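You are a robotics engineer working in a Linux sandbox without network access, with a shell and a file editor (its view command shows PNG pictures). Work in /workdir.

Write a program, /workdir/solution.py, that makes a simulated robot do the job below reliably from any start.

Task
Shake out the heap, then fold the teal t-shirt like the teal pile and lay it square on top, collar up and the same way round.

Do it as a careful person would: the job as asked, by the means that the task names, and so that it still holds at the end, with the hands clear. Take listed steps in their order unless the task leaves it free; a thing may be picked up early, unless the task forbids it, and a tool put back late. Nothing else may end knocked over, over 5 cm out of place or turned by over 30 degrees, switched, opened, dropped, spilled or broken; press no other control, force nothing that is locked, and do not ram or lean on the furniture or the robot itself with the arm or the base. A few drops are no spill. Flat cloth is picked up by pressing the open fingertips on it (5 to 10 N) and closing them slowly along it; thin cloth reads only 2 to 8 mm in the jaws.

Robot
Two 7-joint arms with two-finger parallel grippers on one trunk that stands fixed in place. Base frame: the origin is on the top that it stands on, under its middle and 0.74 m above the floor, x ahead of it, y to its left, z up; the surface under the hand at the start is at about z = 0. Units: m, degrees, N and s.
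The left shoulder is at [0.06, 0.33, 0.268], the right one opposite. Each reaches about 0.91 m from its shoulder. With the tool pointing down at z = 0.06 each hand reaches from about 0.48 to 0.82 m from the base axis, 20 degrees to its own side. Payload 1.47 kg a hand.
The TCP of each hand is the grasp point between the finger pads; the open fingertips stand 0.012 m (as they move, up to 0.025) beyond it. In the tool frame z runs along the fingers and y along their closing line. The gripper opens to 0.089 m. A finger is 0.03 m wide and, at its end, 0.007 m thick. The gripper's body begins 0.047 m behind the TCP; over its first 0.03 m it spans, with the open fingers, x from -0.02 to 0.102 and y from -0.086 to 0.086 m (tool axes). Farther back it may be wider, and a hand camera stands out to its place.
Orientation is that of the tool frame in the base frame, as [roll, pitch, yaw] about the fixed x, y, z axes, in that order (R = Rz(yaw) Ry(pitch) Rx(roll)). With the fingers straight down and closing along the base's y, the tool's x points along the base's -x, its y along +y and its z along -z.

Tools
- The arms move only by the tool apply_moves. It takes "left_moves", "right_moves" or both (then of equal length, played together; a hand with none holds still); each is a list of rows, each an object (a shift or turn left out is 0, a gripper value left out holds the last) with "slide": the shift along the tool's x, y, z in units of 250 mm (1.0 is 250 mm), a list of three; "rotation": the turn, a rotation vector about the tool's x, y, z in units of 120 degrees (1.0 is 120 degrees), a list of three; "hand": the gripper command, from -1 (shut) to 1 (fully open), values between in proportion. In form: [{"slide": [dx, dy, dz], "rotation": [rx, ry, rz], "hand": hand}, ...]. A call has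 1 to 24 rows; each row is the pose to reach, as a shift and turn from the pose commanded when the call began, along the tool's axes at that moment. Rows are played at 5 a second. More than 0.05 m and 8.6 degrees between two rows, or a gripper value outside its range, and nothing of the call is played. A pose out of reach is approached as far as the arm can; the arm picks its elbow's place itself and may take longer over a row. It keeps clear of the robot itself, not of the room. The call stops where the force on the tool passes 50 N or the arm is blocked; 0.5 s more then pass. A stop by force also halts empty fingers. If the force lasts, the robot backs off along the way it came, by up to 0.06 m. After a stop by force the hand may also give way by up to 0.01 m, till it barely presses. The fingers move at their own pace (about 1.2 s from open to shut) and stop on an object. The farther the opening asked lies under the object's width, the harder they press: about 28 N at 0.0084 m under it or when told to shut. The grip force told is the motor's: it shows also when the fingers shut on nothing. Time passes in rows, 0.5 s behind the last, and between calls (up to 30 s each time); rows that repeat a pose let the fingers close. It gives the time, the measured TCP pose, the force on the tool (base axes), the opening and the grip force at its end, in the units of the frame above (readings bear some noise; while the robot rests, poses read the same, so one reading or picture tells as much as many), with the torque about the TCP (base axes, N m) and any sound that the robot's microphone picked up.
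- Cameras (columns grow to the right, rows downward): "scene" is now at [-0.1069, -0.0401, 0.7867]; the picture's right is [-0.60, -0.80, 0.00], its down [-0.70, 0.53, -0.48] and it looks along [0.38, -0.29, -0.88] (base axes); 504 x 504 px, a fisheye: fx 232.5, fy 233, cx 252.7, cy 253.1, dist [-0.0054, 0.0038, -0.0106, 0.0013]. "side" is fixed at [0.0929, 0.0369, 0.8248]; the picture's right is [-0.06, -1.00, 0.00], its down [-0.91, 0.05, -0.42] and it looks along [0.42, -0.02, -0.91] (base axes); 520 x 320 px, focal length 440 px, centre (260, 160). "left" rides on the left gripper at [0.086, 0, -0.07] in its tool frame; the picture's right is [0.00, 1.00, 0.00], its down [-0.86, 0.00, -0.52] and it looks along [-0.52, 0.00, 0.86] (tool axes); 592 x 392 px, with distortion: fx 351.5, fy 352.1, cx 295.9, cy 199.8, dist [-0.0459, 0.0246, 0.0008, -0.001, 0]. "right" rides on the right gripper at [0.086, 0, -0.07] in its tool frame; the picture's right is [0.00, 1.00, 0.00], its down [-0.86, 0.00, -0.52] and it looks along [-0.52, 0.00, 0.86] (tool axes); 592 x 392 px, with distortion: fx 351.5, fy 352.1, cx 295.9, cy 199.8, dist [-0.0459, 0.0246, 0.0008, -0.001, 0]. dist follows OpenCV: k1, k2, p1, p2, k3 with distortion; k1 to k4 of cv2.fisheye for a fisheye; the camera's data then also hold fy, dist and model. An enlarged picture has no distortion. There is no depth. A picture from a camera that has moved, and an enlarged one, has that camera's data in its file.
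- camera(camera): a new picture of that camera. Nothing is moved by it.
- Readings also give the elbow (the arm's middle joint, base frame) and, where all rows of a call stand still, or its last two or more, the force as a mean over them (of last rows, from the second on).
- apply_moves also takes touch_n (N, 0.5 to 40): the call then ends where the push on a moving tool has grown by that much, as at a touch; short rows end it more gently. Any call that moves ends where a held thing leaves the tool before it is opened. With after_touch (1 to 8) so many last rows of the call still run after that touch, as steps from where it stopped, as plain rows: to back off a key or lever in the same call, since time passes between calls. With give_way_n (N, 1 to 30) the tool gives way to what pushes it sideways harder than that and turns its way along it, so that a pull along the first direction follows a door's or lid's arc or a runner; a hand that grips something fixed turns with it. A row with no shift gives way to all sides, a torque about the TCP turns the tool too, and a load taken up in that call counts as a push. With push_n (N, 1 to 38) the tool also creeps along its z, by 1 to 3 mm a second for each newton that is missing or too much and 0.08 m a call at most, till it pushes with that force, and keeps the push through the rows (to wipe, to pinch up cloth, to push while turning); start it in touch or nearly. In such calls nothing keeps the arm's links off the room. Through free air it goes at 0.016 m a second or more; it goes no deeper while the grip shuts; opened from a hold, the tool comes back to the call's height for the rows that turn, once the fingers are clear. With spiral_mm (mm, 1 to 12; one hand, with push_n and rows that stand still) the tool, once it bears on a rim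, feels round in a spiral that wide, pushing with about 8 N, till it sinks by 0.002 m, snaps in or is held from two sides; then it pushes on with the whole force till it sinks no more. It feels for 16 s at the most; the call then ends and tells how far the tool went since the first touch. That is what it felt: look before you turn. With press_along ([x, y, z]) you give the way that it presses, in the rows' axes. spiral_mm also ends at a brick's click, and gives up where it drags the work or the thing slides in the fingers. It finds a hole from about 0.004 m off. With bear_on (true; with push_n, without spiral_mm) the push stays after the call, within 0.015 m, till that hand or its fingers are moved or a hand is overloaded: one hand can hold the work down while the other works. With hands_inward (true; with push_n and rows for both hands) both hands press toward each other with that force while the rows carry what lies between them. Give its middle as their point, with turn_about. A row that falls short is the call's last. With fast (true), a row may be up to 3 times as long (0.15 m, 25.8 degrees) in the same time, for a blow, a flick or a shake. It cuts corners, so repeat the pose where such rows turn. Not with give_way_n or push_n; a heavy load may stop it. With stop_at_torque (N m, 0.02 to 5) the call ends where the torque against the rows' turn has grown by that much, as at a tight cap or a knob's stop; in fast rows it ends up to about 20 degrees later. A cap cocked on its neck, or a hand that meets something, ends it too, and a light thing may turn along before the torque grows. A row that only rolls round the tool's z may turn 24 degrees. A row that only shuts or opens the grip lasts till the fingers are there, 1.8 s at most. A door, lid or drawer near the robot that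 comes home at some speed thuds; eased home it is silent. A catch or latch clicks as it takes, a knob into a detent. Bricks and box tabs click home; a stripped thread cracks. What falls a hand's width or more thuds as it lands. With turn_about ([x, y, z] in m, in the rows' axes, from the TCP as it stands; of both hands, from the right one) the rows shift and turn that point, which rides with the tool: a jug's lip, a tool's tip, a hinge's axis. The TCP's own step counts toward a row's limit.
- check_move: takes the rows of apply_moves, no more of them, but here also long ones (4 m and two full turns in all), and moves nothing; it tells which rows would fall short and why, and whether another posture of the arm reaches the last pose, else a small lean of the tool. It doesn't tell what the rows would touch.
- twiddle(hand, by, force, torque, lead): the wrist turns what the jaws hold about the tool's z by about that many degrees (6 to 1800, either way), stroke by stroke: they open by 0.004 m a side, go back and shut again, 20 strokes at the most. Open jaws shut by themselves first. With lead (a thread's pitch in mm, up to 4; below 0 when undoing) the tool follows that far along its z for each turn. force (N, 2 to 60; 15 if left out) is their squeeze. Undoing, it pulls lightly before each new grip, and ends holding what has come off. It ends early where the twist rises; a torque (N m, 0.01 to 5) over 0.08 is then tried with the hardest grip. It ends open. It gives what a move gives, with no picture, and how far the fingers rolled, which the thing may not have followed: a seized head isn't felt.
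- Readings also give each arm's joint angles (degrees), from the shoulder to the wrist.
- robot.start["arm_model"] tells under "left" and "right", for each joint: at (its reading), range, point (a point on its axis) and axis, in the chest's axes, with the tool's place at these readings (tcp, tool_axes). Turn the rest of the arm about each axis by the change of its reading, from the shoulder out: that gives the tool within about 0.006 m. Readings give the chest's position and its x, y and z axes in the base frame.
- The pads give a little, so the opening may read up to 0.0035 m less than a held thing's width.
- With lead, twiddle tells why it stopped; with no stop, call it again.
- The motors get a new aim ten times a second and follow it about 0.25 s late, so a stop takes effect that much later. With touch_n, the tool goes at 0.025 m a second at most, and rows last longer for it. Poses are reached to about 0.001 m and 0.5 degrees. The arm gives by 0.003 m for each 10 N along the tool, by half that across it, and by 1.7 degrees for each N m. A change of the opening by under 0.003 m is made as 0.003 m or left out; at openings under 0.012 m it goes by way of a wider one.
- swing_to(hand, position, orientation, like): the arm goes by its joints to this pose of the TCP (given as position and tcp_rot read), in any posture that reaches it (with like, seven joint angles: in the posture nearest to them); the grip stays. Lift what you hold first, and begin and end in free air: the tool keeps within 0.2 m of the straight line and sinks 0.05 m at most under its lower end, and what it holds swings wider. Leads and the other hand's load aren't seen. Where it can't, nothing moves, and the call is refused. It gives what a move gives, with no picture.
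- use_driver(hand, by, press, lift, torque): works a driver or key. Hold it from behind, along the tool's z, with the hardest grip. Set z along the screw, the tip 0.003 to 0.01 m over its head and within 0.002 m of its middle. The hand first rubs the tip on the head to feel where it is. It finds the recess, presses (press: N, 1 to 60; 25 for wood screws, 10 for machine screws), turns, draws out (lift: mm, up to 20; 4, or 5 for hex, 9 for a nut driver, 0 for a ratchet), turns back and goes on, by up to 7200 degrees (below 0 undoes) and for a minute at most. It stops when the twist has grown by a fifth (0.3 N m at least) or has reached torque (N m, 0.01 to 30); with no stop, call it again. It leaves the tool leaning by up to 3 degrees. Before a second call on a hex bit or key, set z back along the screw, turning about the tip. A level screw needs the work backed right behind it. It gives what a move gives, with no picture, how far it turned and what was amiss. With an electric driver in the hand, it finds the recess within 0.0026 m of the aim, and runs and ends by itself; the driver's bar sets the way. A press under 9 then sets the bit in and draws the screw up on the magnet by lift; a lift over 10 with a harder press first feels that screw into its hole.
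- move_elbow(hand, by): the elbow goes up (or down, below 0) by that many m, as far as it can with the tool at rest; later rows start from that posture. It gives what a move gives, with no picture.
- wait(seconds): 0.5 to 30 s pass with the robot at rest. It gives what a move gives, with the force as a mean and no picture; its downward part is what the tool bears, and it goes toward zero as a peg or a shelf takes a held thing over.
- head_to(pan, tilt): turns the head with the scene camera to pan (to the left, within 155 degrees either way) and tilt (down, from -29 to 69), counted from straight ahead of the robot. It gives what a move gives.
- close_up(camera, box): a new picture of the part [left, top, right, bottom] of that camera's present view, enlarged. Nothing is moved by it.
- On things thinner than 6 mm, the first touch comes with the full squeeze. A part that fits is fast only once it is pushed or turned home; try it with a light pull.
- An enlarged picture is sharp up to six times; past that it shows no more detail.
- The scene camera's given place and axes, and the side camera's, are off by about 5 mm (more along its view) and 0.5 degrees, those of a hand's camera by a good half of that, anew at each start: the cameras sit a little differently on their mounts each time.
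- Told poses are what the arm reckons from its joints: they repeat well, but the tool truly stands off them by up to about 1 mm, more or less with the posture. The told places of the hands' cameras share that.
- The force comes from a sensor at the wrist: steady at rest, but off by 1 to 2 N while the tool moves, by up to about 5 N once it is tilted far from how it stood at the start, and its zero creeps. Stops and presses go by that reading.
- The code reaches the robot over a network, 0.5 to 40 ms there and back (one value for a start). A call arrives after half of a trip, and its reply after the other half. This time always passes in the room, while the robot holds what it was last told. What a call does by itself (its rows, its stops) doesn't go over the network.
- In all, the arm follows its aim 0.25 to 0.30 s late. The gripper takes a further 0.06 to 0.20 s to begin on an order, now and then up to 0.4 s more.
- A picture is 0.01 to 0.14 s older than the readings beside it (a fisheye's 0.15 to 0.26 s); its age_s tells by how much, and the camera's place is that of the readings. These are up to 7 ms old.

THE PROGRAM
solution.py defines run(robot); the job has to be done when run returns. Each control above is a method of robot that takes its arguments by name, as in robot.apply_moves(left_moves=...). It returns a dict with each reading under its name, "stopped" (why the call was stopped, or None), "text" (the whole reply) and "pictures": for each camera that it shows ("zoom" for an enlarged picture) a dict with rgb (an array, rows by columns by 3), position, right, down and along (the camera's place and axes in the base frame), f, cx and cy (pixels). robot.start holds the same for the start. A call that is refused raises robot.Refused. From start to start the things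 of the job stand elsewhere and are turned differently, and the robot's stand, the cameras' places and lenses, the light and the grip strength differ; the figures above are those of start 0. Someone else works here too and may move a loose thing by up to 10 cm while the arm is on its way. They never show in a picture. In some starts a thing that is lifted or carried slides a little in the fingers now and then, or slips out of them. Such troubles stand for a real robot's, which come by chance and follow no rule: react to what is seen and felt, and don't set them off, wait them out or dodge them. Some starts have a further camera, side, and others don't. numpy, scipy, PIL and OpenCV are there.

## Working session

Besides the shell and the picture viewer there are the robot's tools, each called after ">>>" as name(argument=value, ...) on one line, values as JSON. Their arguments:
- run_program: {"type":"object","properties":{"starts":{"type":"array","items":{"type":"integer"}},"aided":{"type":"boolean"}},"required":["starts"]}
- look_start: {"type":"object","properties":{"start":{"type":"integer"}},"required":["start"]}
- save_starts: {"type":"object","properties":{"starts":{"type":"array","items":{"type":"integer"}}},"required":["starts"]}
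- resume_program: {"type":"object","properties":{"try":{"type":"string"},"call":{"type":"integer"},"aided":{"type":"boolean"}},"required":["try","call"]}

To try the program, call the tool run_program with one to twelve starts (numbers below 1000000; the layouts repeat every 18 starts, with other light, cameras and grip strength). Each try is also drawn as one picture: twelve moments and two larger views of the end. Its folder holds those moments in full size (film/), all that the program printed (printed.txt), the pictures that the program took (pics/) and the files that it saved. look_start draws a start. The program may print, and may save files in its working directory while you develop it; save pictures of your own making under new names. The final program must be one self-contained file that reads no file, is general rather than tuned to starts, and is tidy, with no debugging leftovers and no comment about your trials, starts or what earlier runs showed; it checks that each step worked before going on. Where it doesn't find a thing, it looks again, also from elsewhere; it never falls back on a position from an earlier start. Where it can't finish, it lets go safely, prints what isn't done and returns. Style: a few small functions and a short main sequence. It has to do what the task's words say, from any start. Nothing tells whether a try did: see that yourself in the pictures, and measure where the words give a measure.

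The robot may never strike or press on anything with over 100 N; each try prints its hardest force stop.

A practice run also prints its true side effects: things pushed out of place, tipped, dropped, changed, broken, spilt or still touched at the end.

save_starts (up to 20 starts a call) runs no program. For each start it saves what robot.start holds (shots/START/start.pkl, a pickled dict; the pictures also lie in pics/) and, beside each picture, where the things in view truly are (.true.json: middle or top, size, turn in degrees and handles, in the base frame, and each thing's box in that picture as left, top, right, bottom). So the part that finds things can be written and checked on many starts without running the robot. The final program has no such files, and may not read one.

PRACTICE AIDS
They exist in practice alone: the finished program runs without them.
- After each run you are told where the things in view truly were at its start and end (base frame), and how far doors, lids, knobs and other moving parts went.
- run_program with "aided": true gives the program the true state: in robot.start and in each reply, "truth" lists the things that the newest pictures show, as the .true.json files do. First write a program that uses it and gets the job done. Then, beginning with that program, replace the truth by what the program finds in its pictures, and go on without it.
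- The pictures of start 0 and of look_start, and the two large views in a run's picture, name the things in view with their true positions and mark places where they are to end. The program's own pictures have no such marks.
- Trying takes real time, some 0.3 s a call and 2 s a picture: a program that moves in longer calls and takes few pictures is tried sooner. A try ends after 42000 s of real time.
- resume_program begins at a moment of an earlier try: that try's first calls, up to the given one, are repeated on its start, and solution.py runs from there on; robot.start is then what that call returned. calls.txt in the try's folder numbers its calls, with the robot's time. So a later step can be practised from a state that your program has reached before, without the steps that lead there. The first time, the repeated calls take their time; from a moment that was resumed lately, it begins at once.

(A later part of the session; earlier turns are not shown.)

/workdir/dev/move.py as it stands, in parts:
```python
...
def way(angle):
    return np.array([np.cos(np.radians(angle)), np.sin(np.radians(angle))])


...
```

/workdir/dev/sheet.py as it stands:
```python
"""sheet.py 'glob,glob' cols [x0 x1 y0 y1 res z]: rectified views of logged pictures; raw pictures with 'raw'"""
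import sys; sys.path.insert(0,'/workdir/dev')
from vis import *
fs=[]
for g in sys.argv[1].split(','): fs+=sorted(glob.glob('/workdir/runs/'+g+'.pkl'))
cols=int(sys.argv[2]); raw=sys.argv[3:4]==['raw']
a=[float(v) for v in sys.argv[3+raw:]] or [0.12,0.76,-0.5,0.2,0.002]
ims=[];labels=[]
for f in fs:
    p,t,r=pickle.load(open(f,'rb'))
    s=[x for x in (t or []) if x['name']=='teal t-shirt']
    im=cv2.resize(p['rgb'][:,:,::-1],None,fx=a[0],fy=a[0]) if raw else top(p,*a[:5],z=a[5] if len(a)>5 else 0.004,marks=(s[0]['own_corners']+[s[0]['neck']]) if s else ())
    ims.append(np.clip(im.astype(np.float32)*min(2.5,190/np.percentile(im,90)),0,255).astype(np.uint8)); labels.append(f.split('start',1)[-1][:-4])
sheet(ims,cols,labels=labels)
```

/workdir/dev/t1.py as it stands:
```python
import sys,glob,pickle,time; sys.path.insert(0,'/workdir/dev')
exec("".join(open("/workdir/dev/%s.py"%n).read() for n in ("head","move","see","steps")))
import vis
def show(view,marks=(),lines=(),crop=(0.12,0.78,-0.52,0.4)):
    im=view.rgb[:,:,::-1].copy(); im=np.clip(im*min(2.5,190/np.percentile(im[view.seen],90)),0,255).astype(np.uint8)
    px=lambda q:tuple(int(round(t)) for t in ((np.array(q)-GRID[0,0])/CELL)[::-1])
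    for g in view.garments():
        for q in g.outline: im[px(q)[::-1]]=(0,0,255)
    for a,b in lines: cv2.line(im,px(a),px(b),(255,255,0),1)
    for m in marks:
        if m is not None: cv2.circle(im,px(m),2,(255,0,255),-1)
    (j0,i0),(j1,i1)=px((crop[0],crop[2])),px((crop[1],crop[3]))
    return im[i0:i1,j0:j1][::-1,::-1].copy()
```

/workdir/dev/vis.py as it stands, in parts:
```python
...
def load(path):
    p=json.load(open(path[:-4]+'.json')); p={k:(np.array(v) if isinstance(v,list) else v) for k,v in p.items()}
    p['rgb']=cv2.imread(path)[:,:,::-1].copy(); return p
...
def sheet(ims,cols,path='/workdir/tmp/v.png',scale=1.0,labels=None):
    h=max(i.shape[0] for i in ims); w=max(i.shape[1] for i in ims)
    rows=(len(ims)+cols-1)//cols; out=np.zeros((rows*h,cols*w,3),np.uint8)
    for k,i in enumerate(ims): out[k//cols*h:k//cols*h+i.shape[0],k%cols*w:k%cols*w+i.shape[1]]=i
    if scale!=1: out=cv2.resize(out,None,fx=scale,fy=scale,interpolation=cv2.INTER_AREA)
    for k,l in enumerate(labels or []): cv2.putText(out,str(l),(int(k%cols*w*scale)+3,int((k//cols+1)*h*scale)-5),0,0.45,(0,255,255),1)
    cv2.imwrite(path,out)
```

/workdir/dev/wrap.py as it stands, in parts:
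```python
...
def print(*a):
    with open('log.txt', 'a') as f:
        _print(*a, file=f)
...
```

```bash
cd /workdir; python dev/t9.py 015 7 8 11 16 17 && cp tmp/v.png tmp/v1.png; python dev/sheet.py '015_start7/*peek_right*,015_start8/*peek_right*,015_start11/*peek_right*,015_start16/*peek_right*,015_start17/*peek_right*' 2 raw 0.9; grep -h "^LOOK\|^==\|Trying\|While" runs/015_start0/log.txt | cut -c1-220; for s in 7 8 11 16 17; do echo $s; grep -h "^LOOK" runs/015_start$s/log.txt | tail -4| cut -c1-200; done
```

```text
LOOK area 0.030 motif [0.462, -0.085] 0.0018
== shake_out
LOOK area 0.084 motif [0.509, -0.285] 0.0056 fault 0.0021 w 0.327 head -98.3 len 0.303 corners [[0.677, -0.08], [0.354, -0.031]] hem [0.136, -0.191] most [0.175, -0.243]
== shake_out
LOOK area 0.082 motif [0.449, -0.257] 0.0059
== shake_out
LOOK area 0.087 motif False 0.0000
== shake_out
LOOK area 0.095 motif False 0.0000 fault 0.0025 w 0.322 head -101.7 len 0.308 corners [[0.626, -0.003], [0.307, 0.041]] hem [0.156, -0.165] most [0.22, -0.231]
== lay_flat
LOOK area 0.139 motif [0.485, -0.184] 0.0093 fault 0.0021 w 0.315 head 27.0 len 0.438 corners [[0.187, -0.166], [0.348, -0.438]] hem [0.151, -0.164] most [0.21, -0.197]
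== tuck 1
LOOK area 0.105 motif [0.461, -0.118] 0.0091 fault 0.0010 w 0.236 head 29.9 len 0.437 corners [[0.189, -0.168], [0.305, -0.373]] hem [0.092, -0.144] most [0.096, -0.207]
== tuck -1
7
LOOK area 0.079 motif [0.514, -0.154] 0.0041 fault 0.0014 w 0.321 head -94.3 len 0.307 corners [[0.655, 0.047], [0.335, 0.076]] hem [0.126, -0.195] most [0.149, -0.247]
LOOK area 0.142 motif [0.48, -0.056] 0.0091 fault 0.0010 w 0.317 head 30.8 len 0.429 corners [[0.184, -0.054], [0.351, -0.323]] hem [0.153, -0.163] most [0.217, -0.242]
LOOK area 0.106 motif [0.451, 0.008] 0.0090 fault 0.0011 w 0.231 head 31.1 len 0.432 corners [[0.185, -0.061], [0.308, -0.257]] hem [0.078, -0.152] most [0.083, -0.249]
LOOK area 0.070 motif [0.473, -0.013] 0.0097 fault 0.0014 w 0.180 head 31.3 len 0.426 corners [[0.199, -0.067], [0.292, -0.221]] hem [0.096, -0.084] most [0.095, -0.085]
8
LOOK area 0.080 motif [0.504, -0.251] 0.0056 fault 0.0038 w 0.310 head -102.9 len 0.283 corners [[0.632, -0.053], [0.323, -0.028]] hem [0.081, -0.226] most [0.158, -0.267]
LOOK area 0.138 motif [0.481, -0.156] 0.0091 fault 0.0021 w 0.309 head 31.9 len 0.435 corners [[0.19, -0.162], [0.353, -0.424]] hem [0.148, -0.16] most [0.197, -0.218]
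LOOK area 0.099 motif [0.45, -0.092] 0.0086 fault 0.0016 w 0.219 head 29.7 len 0.434 corners [[0.197, -0.171], [0.308, -0.359]] hem [0.058, -0.161] most [0.085, -0.205]
LOOK area 0.070 motif [0.47, -0.119] 0.0093 fault 0.0015 w 0.157 head 32.7 len 0.433 corners [[0.2, -0.191], [0.29, -0.32]] hem [0.085, -0.072] most [0.089, -0.098]
11
LOOK area 0.097 motif [0.617, -0.18] 0.0064 fault 0.0012 w 0.319 head 7.8 len 0.313 corners [[0.338, -0.055], [0.386, -0.371]] hem [0.161, -0.158] most [0.189, -0.242]
LOOK area 0.140 motif [0.486, -0.173] 0.0095 fault 0.0011 w 0.313 head 29.2 len 0.438 corners [[0.187, -0.164], [0.347, -0.434]] hem [0.154, -0.159] most [0.215, -0.208]
LOOK area 0.107 motif [0.458, -0.106] 0.0091 fault 0.0008 w 0.230 head 31.0 len 0.435 corners [[0.19, -0.167], [0.308, -0.365]] hem [0.086, -0.145] most [0.088, -0.233]
LOOK area 0.071 motif [0.473, -0.119] 0.0102 fault 0.0013 w 0.174 head 32.4 len 0.434 corners [[0.194, -0.175], [0.286, -0.322]] hem [0.103, -0.071] most [0.104, -0.085]
16
LOOK area 0.097 motif [0.618, -0.201] 0.0069 fault 0.0016 w 0.321 head 5.1 len 0.317 corners [[0.342, -0.061], [0.381, -0.38]] hem [0.164, -0.157] most [0.202, -0.219]
LOOK area 0.139 motif [0.495, -0.173] 0.0091 fault 0.0010 w 0.316 head 29.7 len 0.438 corners [[0.195, -0.17], [0.35, -0.445]] hem [0.152, -0.164] most [0.19, -0.206]
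LOOK area 0.103 motif [0.471, -0.105] 0.0082 fault 0.0011 w 0.226 head 31.6 len 0.435 corners [[0.206, -0.18], [0.327, -0.371]] hem [0.076, -0.15] most [0.081, -0.231]
LOOK area 0.073 motif [0.492, -0.131] 0.0090 fault 0.0023 w 0.194 head 34.9 len 0.430 corners [[0.207, -0.187], [0.318, -0.346]] hem [0.117, -0.077] most [0.111, -0.094]
17
LOOK area 0.094 motif [0.628, -0.219] 0.0063 fault 0.0016 w 0.321 head 2.2 len 0.310 corners [[0.358, -0.064], [0.379, -0.385]] hem [0.165, -0.156] most [0.205, -0.213]
LOOK area 0.142 motif [0.487, -0.177] 0.0090 fault 0.0012 w 0.313 head 29.9 len 0.438 corners [[0.187, -0.177], [0.342, -0.448]] hem [0.149, -0.163] most [0.197, -0.204]
LOOK area 0.105 motif [0.462, -0.111] 0.0084 fault 0.0012 w 0.222 head 29.5 len 0.437 corners [[0.2, -0.186], [0.308, -0.38]] hem [0.064, -0.158] most [0.089, -0.237]
LOOK area 0.071 motif [0.477, -0.133] 0.0096 fault 0.0012 w 0.165 head 31.0 len 0.434 corners [[0.208, -0.192], [0.288, -0.336]] hem [0.088, -0.077] most [0.093, -0.085]
```

View /workdir/tmp/v1.png

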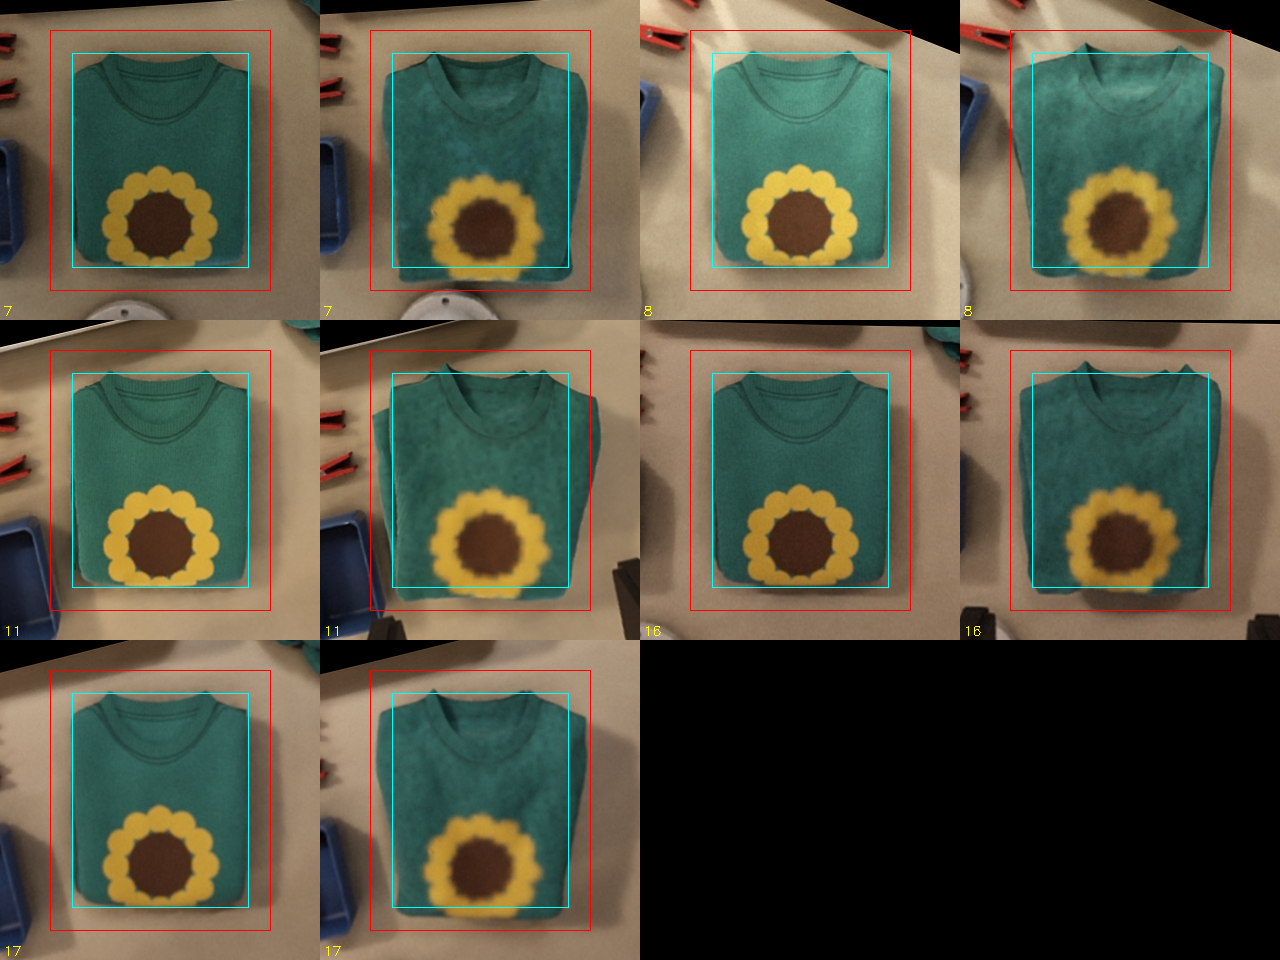

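View /workdir/tmp/v.png

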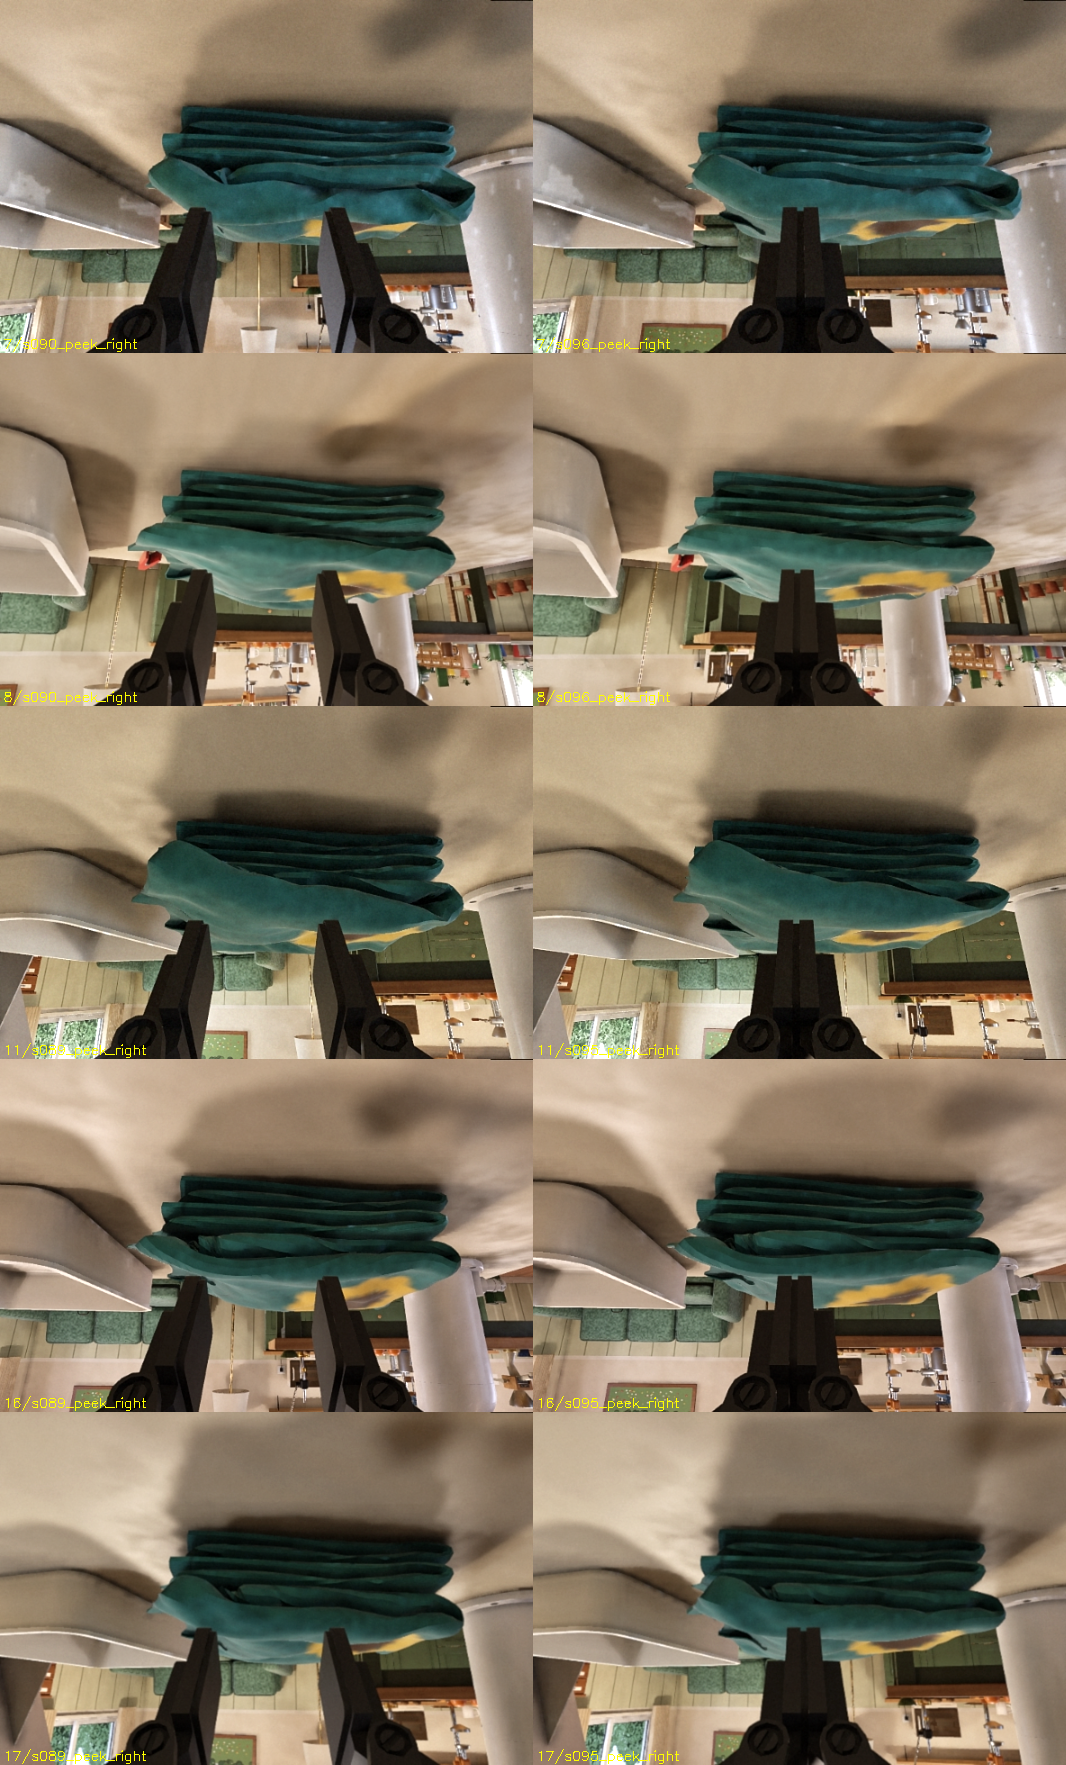

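```bash
cd /workdir && python - <<'EOF'
import sys; sys.path.insert(0,'dev')
from vis import *
ims=[]
for f in ['014_start3/*stack_scene','014_start12/*stack_scene','015_start16/*stack_scene','015_start17/*stack_scene','015_start11/*stack_scene','015_start8/*stack_scene']:
    p,t,r=pickle.load(open(glob.glob('runs/'+f+'.pkl')[0],'rb'))
    im=p['rgb'][:280,:230,::-1]; ims.append(cv2.resize(im,None,fx=2,fy=2,interpolation=cv2.INTER_CUBIC))
sheet(ims,3,'tmp/v1.png')
EOF
python dev/sheet.py '015_start0/*look*' 4 0.12 0.76 -0.5 0.2 0.002;  for s in 7 8 11 16 17; do echo "--- $s"; sed -n '/== stack$/,/== stack_faults/p' runs/015_start$s/log.txt | grep -v swing | sed 's/\] \[[-0-9, ]*\]/]/g' | cut -c1-170 | sed -n '3,4p;7,12p;17,18p'; done
```

```text
--- 7
   offset [-0.01, -0.004] agreement 0.96 spot [0.386, 0.017]
   offset [-0.012, -0.003] agreement 0.86 spot [0.454, -0.094]
 #82 apply push_n t=139.3 real=3800 | [0.377, 0.012, 0.029] w=0.0061 F=[0, 1, 8] | [0.444, -0.097, 0.03] w=0.0063 F=[0, 0, 8] 
 #83 apply t=142.5 real=3948 | [0.373, 0.015, 0.315] w=0.0061 F=[0, -1, 0] | [0.443, -0.101, 0.316] w=0.0063 F=[0, 1, 0] 
 #84 apply t=145.4 real=4069 | [0.424, 0.34, 0.294] w=0.0057 F=[0, -1, 0] | [0.415, 0.205, 0.294] w=0.0061 F=[0, 0, 0] 
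 #86 apply t=148.4 real=4208 | [0.197, 0.356, 0.084] w=0.0057 F=[0, -1, 0] | [0.189, 0.22, 0.084] w=0.0057 F=[1, 1, 2] 
 #87 apply t=149.5 real=4252 | [0.196, 0.355, 0.123] w=0.0397 F=[-1, 0, 0] | [0.187, 0.219, 0.123] w=0.0397 F=[0, 0, 0] 
 #88 apply fast t=151.2 real=4287 | [0.252, 0.353, 0.22] w=0.0397 F=[0, 0, 0] | [0.243, 0.216, 0.22] w=0.0397 F=[0, 0, 0] 
 #94 apply fast t=161.3 real=4381 | [0.25, 0.352, 0.221] w=0.0000 F=[0, 0, 0] | [0.242, 0.215, 0.219] w=0.0000 F=[0, 0, 0] 
 #95 apply fast t=164.0 real=4394 | [0.25, 0.352, 0.221] w=0.0000 F=[0, 0, 0] | [0.297, 0.11, 0.117] w=0.0000 F=[-1, 0, -1] 
--- 8
   offset [-0.015, -0.007] agreement 0.96 spot [0.383, -0.093]
   offset [-0.019, -0.006] agreement 0.90 spot [0.453, -0.203]
 #82 apply push_n t=135.3 real=3242 | [0.366, -0.101, 0.029] w=0.0044 F=[0, -1, 6] | [0.438, -0.209, 0.03] w=0.0063 F=[1, 0, 7] 
 #83 apply t=138.6 real=3453 | [0.366, -0.1, 0.314] w=0.0044 F=[0, 0, 0] | [0.434, -0.208, 0.316] w=0.0061 F=[0, 0, 0] 
 #84 apply t=141.8 real=3615 | [0.401, 0.278, 0.295] w=0.0044 F=[0, 0, 0] | [0.45, 0.158, 0.293] w=0.0061 F=[0, 0, 0] 
 #86 apply t=144.8 real=3806 | [0.189, 0.194, 0.082] w=0.0044 F=[1, 0, 1] | [0.236, 0.073, 0.082] w=0.0061 F=[1, 0, 1] 
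 #87 apply t=145.8 real=3862 | [0.189, 0.194, 0.121] w=0.0393 F=[0, 0, 0] | [0.237, 0.074, 0.122] w=0.0399 F=[1, 0, 1] 
 #88 apply fast t=147.4 real=3874 | [0.241, 0.214, 0.218] w=0.0393 F=[0, 0, 0] | [0.289, 0.094, 0.219] w=0.0399 F=[1, 0, 1] 
 #94 apply fast t=154.5 real=3961 | [0.241, 0.215, 0.219] w=0.0000 F=[0, 0, 0] | [0.29, 0.094, 0.219] w=0.0000 F=[1, 1, 1] 
 #95 apply fast t=156.2 real=3970 | [0.241, 0.215, 0.22] w=0.0000 F=[0, 0, 0] | [0.384, 0.018, 0.115] w=0.0000 F=[1, 0, 0] 
--- 11
   offset [-0.014, 0.0] agreement 0.97 spot [0.382, -0.087]
   offset [-0.012, 0.003] agreement 0.85 spot [0.452, -0.196]
 #81 apply push_n t=140.4 real=3657 | [0.37, -0.087, 0.03] w=0.0063 F=[0, 0, 7] | [0.441, -0.195, 0.029] w=0.0044 F=[0, 0, 8] 
 #82 apply t=143.5 real=3818 | [0.369, -0.081, 0.315] w=0.0059 F=[0, 0, 0] | [0.44, -0.198, 0.317] w=0.0044 F=[0, 0, 0] 
 #83 apply t=146.5 real=3937 | [0.47, 0.232, 0.295] w=0.0059 F=[0, 0, -1] | [0.436, 0.099, 0.296] w=0.0041 F=[0, 0, 0] 
 #85 apply t=149.5 real=4076 | [0.246, 0.284, 0.084] w=0.0059 F=[1, 0, 0] | [0.215, 0.152, 0.084] w=0.0041 F=[0, 0, 0] 
 #86 apply t=150.4 real=4117 | [0.246, 0.285, 0.122] w=0.0400 F=[0, 0, 0] | [0.214, 0.152, 0.123] w=0.0400 F=[0, -1, 0] 
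 #87 apply fast t=151.2 real=4134 | [0.302, 0.271, 0.221] w=0.0400 F=[0, 0, 0] | [0.27, 0.14, 0.22] w=0.0400 F=[0, 0, 0] 
 #93 apply fast t=159.7 real=4217 | [0.302, 0.271, 0.221] w=0.0000 F=[0, 0, 0] | [0.268, 0.139, 0.22] w=0.0000 F=[0, 0, 0] 
 #94 apply fast t=162.5 real=4231 | [0.302, 0.271, 0.221] w=0.0000 F=[0, 0, 0] | [0.306, 0.024, 0.116] w=0.0000 F=[0, 0, 0] 
--- 16
   offset [-0.019, 0.0] agreement 0.97 spot [0.4, -0.102]
   offset [-0.015, 0.001] agreement 0.87 spot [0.475, -0.209]
 #81 apply push_n t=133.8 real=3213 | [0.386, -0.104, 0.028] w=0.0055 F=[0, 0, 8] | [0.46, -0.208, 0.029] w=0.0067 F=[1, 1, 8] 
 #82 apply t=136.9 real=3394 | [0.382, -0.1, 0.314] w=0.0049 F=[0, 1, 0] | [0.458, -0.208, 0.315] w=0.0067 F=[0, 0, 0] 
 #83 apply t=139.9 real=3541 | [0.43, 0.225, 0.294] w=0.0049 F=[0, 0, 0] | [0.432, 0.096, 0.293] w=0.0064 F=[0, 0, 0] 
 #85 apply t=142.9 real=3724 | [0.202, 0.221, 0.082] w=0.0049 F=[0, 0, 0] | [0.204, 0.092, 0.082] w=0.0064 F=[1, 0, 1] 
 #86 apply t=144.3 real=3806 | [0.201, 0.221, 0.121] w=0.0397 F=[0, 0, 0] | [0.204, 0.09, 0.122] w=0.0403 F=[0, 0, 0] 
 #87 apply fast t=145.1 real=3813 | [0.257, 0.222, 0.22] w=0.0400 F=[0, 0, 0] | [0.261, 0.093, 0.219] w=0.0403 F=[0, 0, 1] 
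 #93 apply fast t=152.6 real=3915 | [0.257, 0.222, 0.22] w=0.0000 F=[0, 0, 0] | [0.26, 0.093, 0.218] w=0.0000 F=[0, 0, 0] 
 #94 apply fast t=155.0 real=3927 | [0.257, 0.222, 0.22] w=0.0000 F=[0, 0, 0] | [0.323, -0.012, 0.117] w=0.0000 F=[0, 0, 1] 
--- 17
   offset [-0.014, 0.006] agreement 0.97 spot [0.389, -0.102]
   offset [-0.014, 0.004] agreement 0.89 spot [0.456, -0.214]
 #81 apply push_n t=132.3 real=3154 | [0.377, -0.099, 0.029] w=0.0052 F=[0, 0, 9] | [0.444, -0.209, 0.03] w=0.0064 F=[0, 0, 7] 
 #82 apply t=135.5 real=3350 | [0.374, -0.096, 0.315] w=0.0049 F=[1, -1, -1] | [0.444, -0.211, 0.317] w=0.0064 F=[0, 0, 0] 
 #83 apply t=138.8 real=3537 | [0.448, 0.202, 0.295] w=0.0049 F=[0, -1, 0] | [0.413, 0.07, 0.293] w=0.0052 F=[0, 0, 0] 
 #85 apply t=141.9 real=3742 | [0.224, 0.257, 0.082] w=0.0049 F=[1, -1, 1] | [0.192, 0.125, 0.083] w=0.0052 F=[1, 0, 2] 
 #86 apply t=142.9 real=3804 | [0.224, 0.257, 0.121] w=0.0397 F=[0, 0, 0] | [0.191, 0.125, 0.121] w=0.0403 F=[0, -1, 0] 
 #87 apply fast t=143.7 real=3815 | [0.28, 0.243, 0.221] w=0.0397 F=[1, 0, 0] | [0.246, 0.113, 0.221] w=0.0403 F=[0, -1, 1] 
 #93 apply fast t=152.2 real=3916 | [0.279, 0.244, 0.219] w=0.0000 F=[0, 0, 0] | [0.246, 0.112, 0.221] w=0.0000 F=[0, 0, 0] 
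 #94 apply fast t=154.2 real=3927 | [0.279, 0.244, 0.219] w=0.0000 F=[0, 0, 0] | [0.279, -0.002, 0.114] w=0.0000 F=[0, -1, 0] 
```

View /workdir/tmp/v1.png

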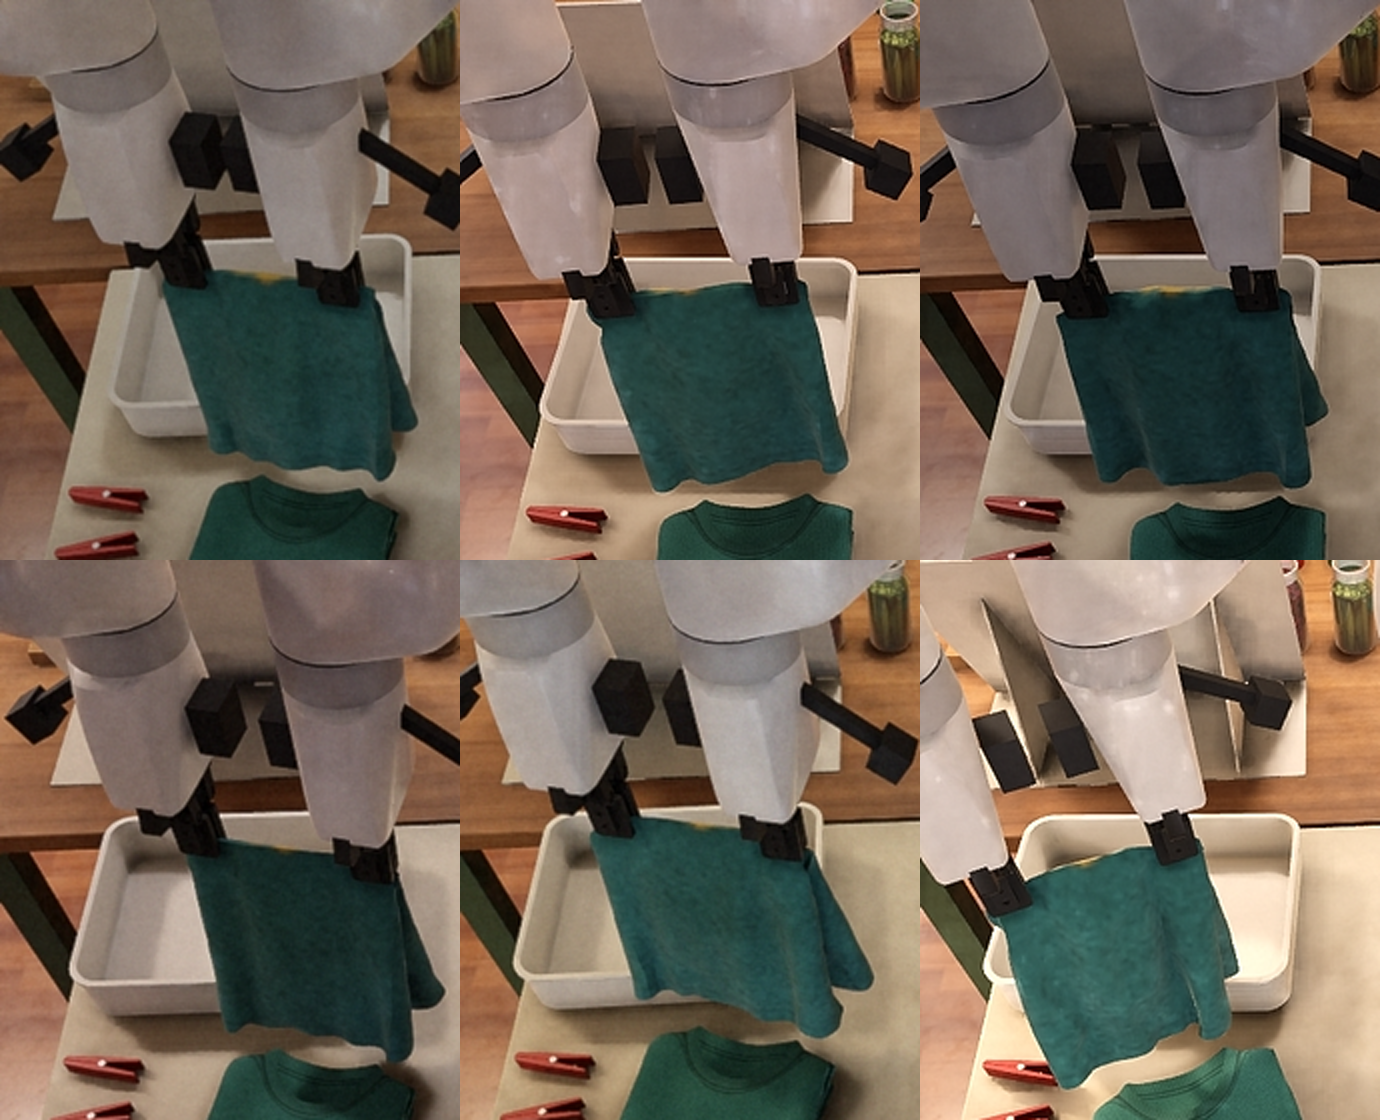

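View /workdir/tmp/v.png

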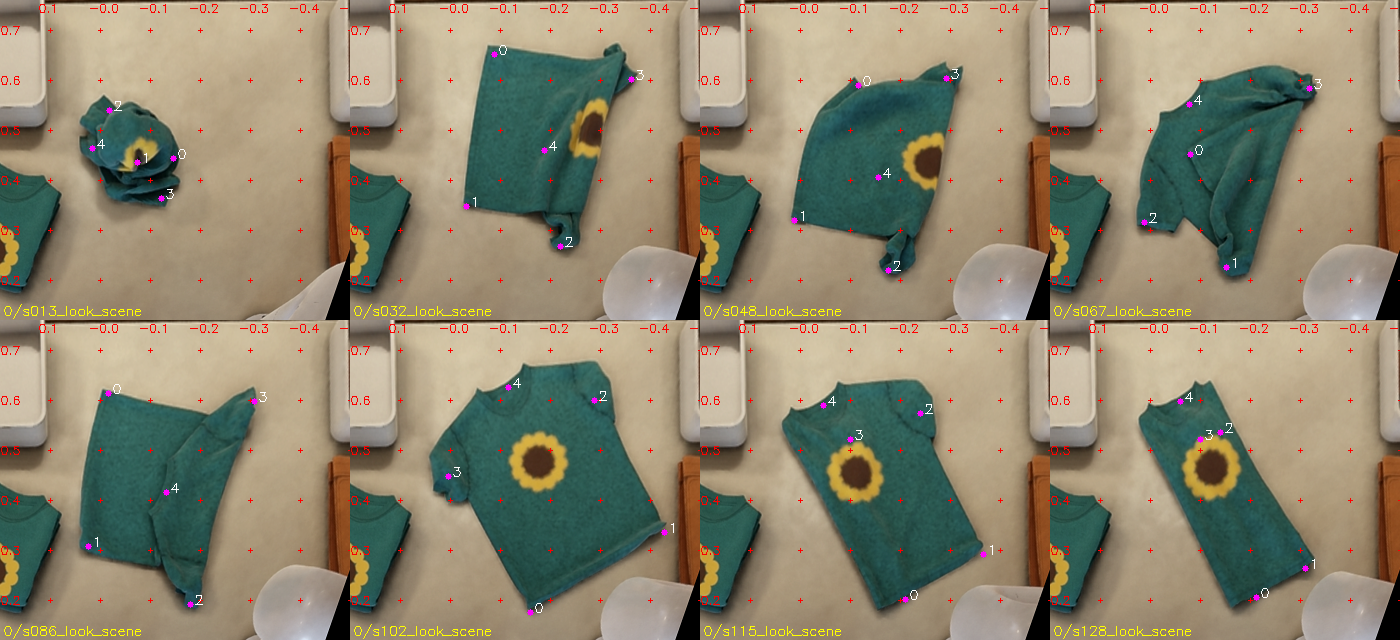

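```bash
cd /workdir
grep -n "tuck -1" -A14 runs/015_start8/log.txt | cut -c1-150 | tail -6; grep -n "camera error\|PILE" runs/015_start8/log.txt | cut -c1-200; sed -n '70,78p' runs/015_start8/calls.txt; nproc; python - <<'EOF'
import sys; sys.path.insert(0,'/workdir/dev')
exec(open('/workdir/dev/t1.py').read())
for run,ss in (('014',(1,6,3,12)),('015',(7,8,11,16,17))):
  for s in ss:
    f=sorted(glob.glob(f'/workdir/runs/{run}_start{s}/*look_scene.pkl'))
    out=[]
    for g in f[-3:]:
        p,t,r=pickle.load(open(g,'rb')); S=[x for x in t if x['name']=='teal t-shirt'][0]
        n=np.array(S['neck'][:2]); 
        out.append([np.round([(np.array(q[:2])-n)@way(30),(np.array(q[:2])-n)@way(120)],3).tolist() for q in S['own_corners']])
    print(run,s,out[1],out[2])
EOF
```

```text
75- #70 apply t=116.4 real=2786 | [0.535, -0.0, 0.161] w=0.0036 F=[0, 0, 0] [29, 25, 6, 95, -3, 61, 67] | [0.222, -0.203, 0.132] w=0.0036 F=[1, 0, 1] 
76- #71 apply t=118.8 real=2883 | [0.608, -0.126, 0.035] w=0.0036 F=[0, 0, 0] [38, 66, 5, 47, -5, 67, 71] | [0.284, -0.306, 0.036] w=0.0036 F=[0, 0, 1
77- #72 apply t=119.8 real=2931 | [0.608, -0.125, 0.076] w=0.0296 F=[0, 0, -1] [38, 63, 5, 46, -5, 71, 71] | [0.281, -0.305, 0.076] w=0.0296 F=[0, 0, 
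78- #73 apply fast t=121.9 real=2951 | [0.328, 0.42, 0.299] w=0.0296 F=[0, 0, 0] [7, -42, -19, 139, -12, 81, 25] | [0.33, -0.54, 0.301] w=0.0296 F=[0,
79-LOOK area 0.070 motif [0.47, -0.119] 0.0093 fault 0.0015 w 0.157 head 32.7 len 0.433 corners [[0.2, -0.191], [0.29, -0.32]] hem [0.085, -0.072] mos
80-    truth {'own_corners': [[0.229, -0.243, 0.002], [0.258, -0.28, 0.002], [0.54, -0.1, 0.009], [0.52, -0.064, 0.001]], 'neck': [0.597, -0.048, 0.00
4:   camera error [1.095, 0.088, -0.382]
5:   camera error [0.481, -1.414, -1.866]
10:PILE [0.302, 0.169] [21.801, 0.215, 0.178, 0.036, 0.904] head error [0.012, 0.003, 0.0] neck [0.645, -0.073] left 0.077 {'name': 'folded teal t-shirt', 'centre': [0.302, 0.167, 0.031], 'size': [0.1
70 116.4 s apply_moves
71 118.8 s apply_moves
72 119.8 s apply_moves
73 121.9 s apply_moves
74 122.0 s close_up
75 125.2 s swing_to
76 128.0 s swing_to
77 129.8 s apply_moves
78 129.8 s camera
2
014 1 [[-0.425, 0.014], [-0.422, -0.159], [-0.09, -0.241], [-0.101, -0.006]] [[-0.422, 0.022], [-0.417, -0.039], [-0.077, -0.042], [-0.104, -0.001]]
014 6 [[-0.414, 0.021], [-0.424, -0.147], [-0.107, -0.231], [-0.088, 0.001]] [[-0.413, 0.031], [-0.403, -0.014], [-0.075, -0.025], [-0.091, 0.006]]
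014 3 [[-0.422, 0.053], [-0.427, -0.154], [-0.11, -0.215], [-0.121, 0.02]] [[-0.418, 0.061], [-0.413, -0.032], [-0.075, -0.028], [-0.121, 0.029]]
014 12 [[-0.424, 0.031], [-0.424, -0.158], [-0.107, -0.23], [-0.088, -0.037]] [[-0.425, 0.036], [-0.42, -0.042], [-0.084, -0.071], [-0.093, -0.034]]
015 7 [[-0.424, -0.0], [-0.423, -0.159], [-0.093, -0.241], [-0.1, -0.007]] [[-0.413, 0.032], [-0.415, -0.023], [-0.079, -0.021], [-0.098, 0.026]]
015 8 [[-0.413, -0.012], [-0.419, -0.155], [-0.065, -0.173], [-0.075, -0.003]] [[-0.416, 0.015], [-0.41, -0.031], [-0.075, -0.017], [-0.075, 0.025]]
015 11 [[-0.428, 0.021], [-0.424, -0.157], [-0.098, -0.22], [-0.092, -0.021]] [[-0.428, 0.036], [-0.418, -0.039], [-0.081, -0.044], [-0.095, -0.012]]
015 16 [[-0.417, -0.009], [-0.416, -0.159], [-0.109, -0.229], [-0.086, 0.009]] [[-0.418, 0.028], [-0.413, -0.042], [-0.074, -0.034], [-0.087, 0.027]]
015 17 [[-0.422, -0.006], [-0.425, -0.156], [-0.109, -0.231], [-0.078, -0.0]] [[-0.418, 0.024], [-0.41, -0.028], [-0.073, -0.027], [-0.076, 0.02]]
```

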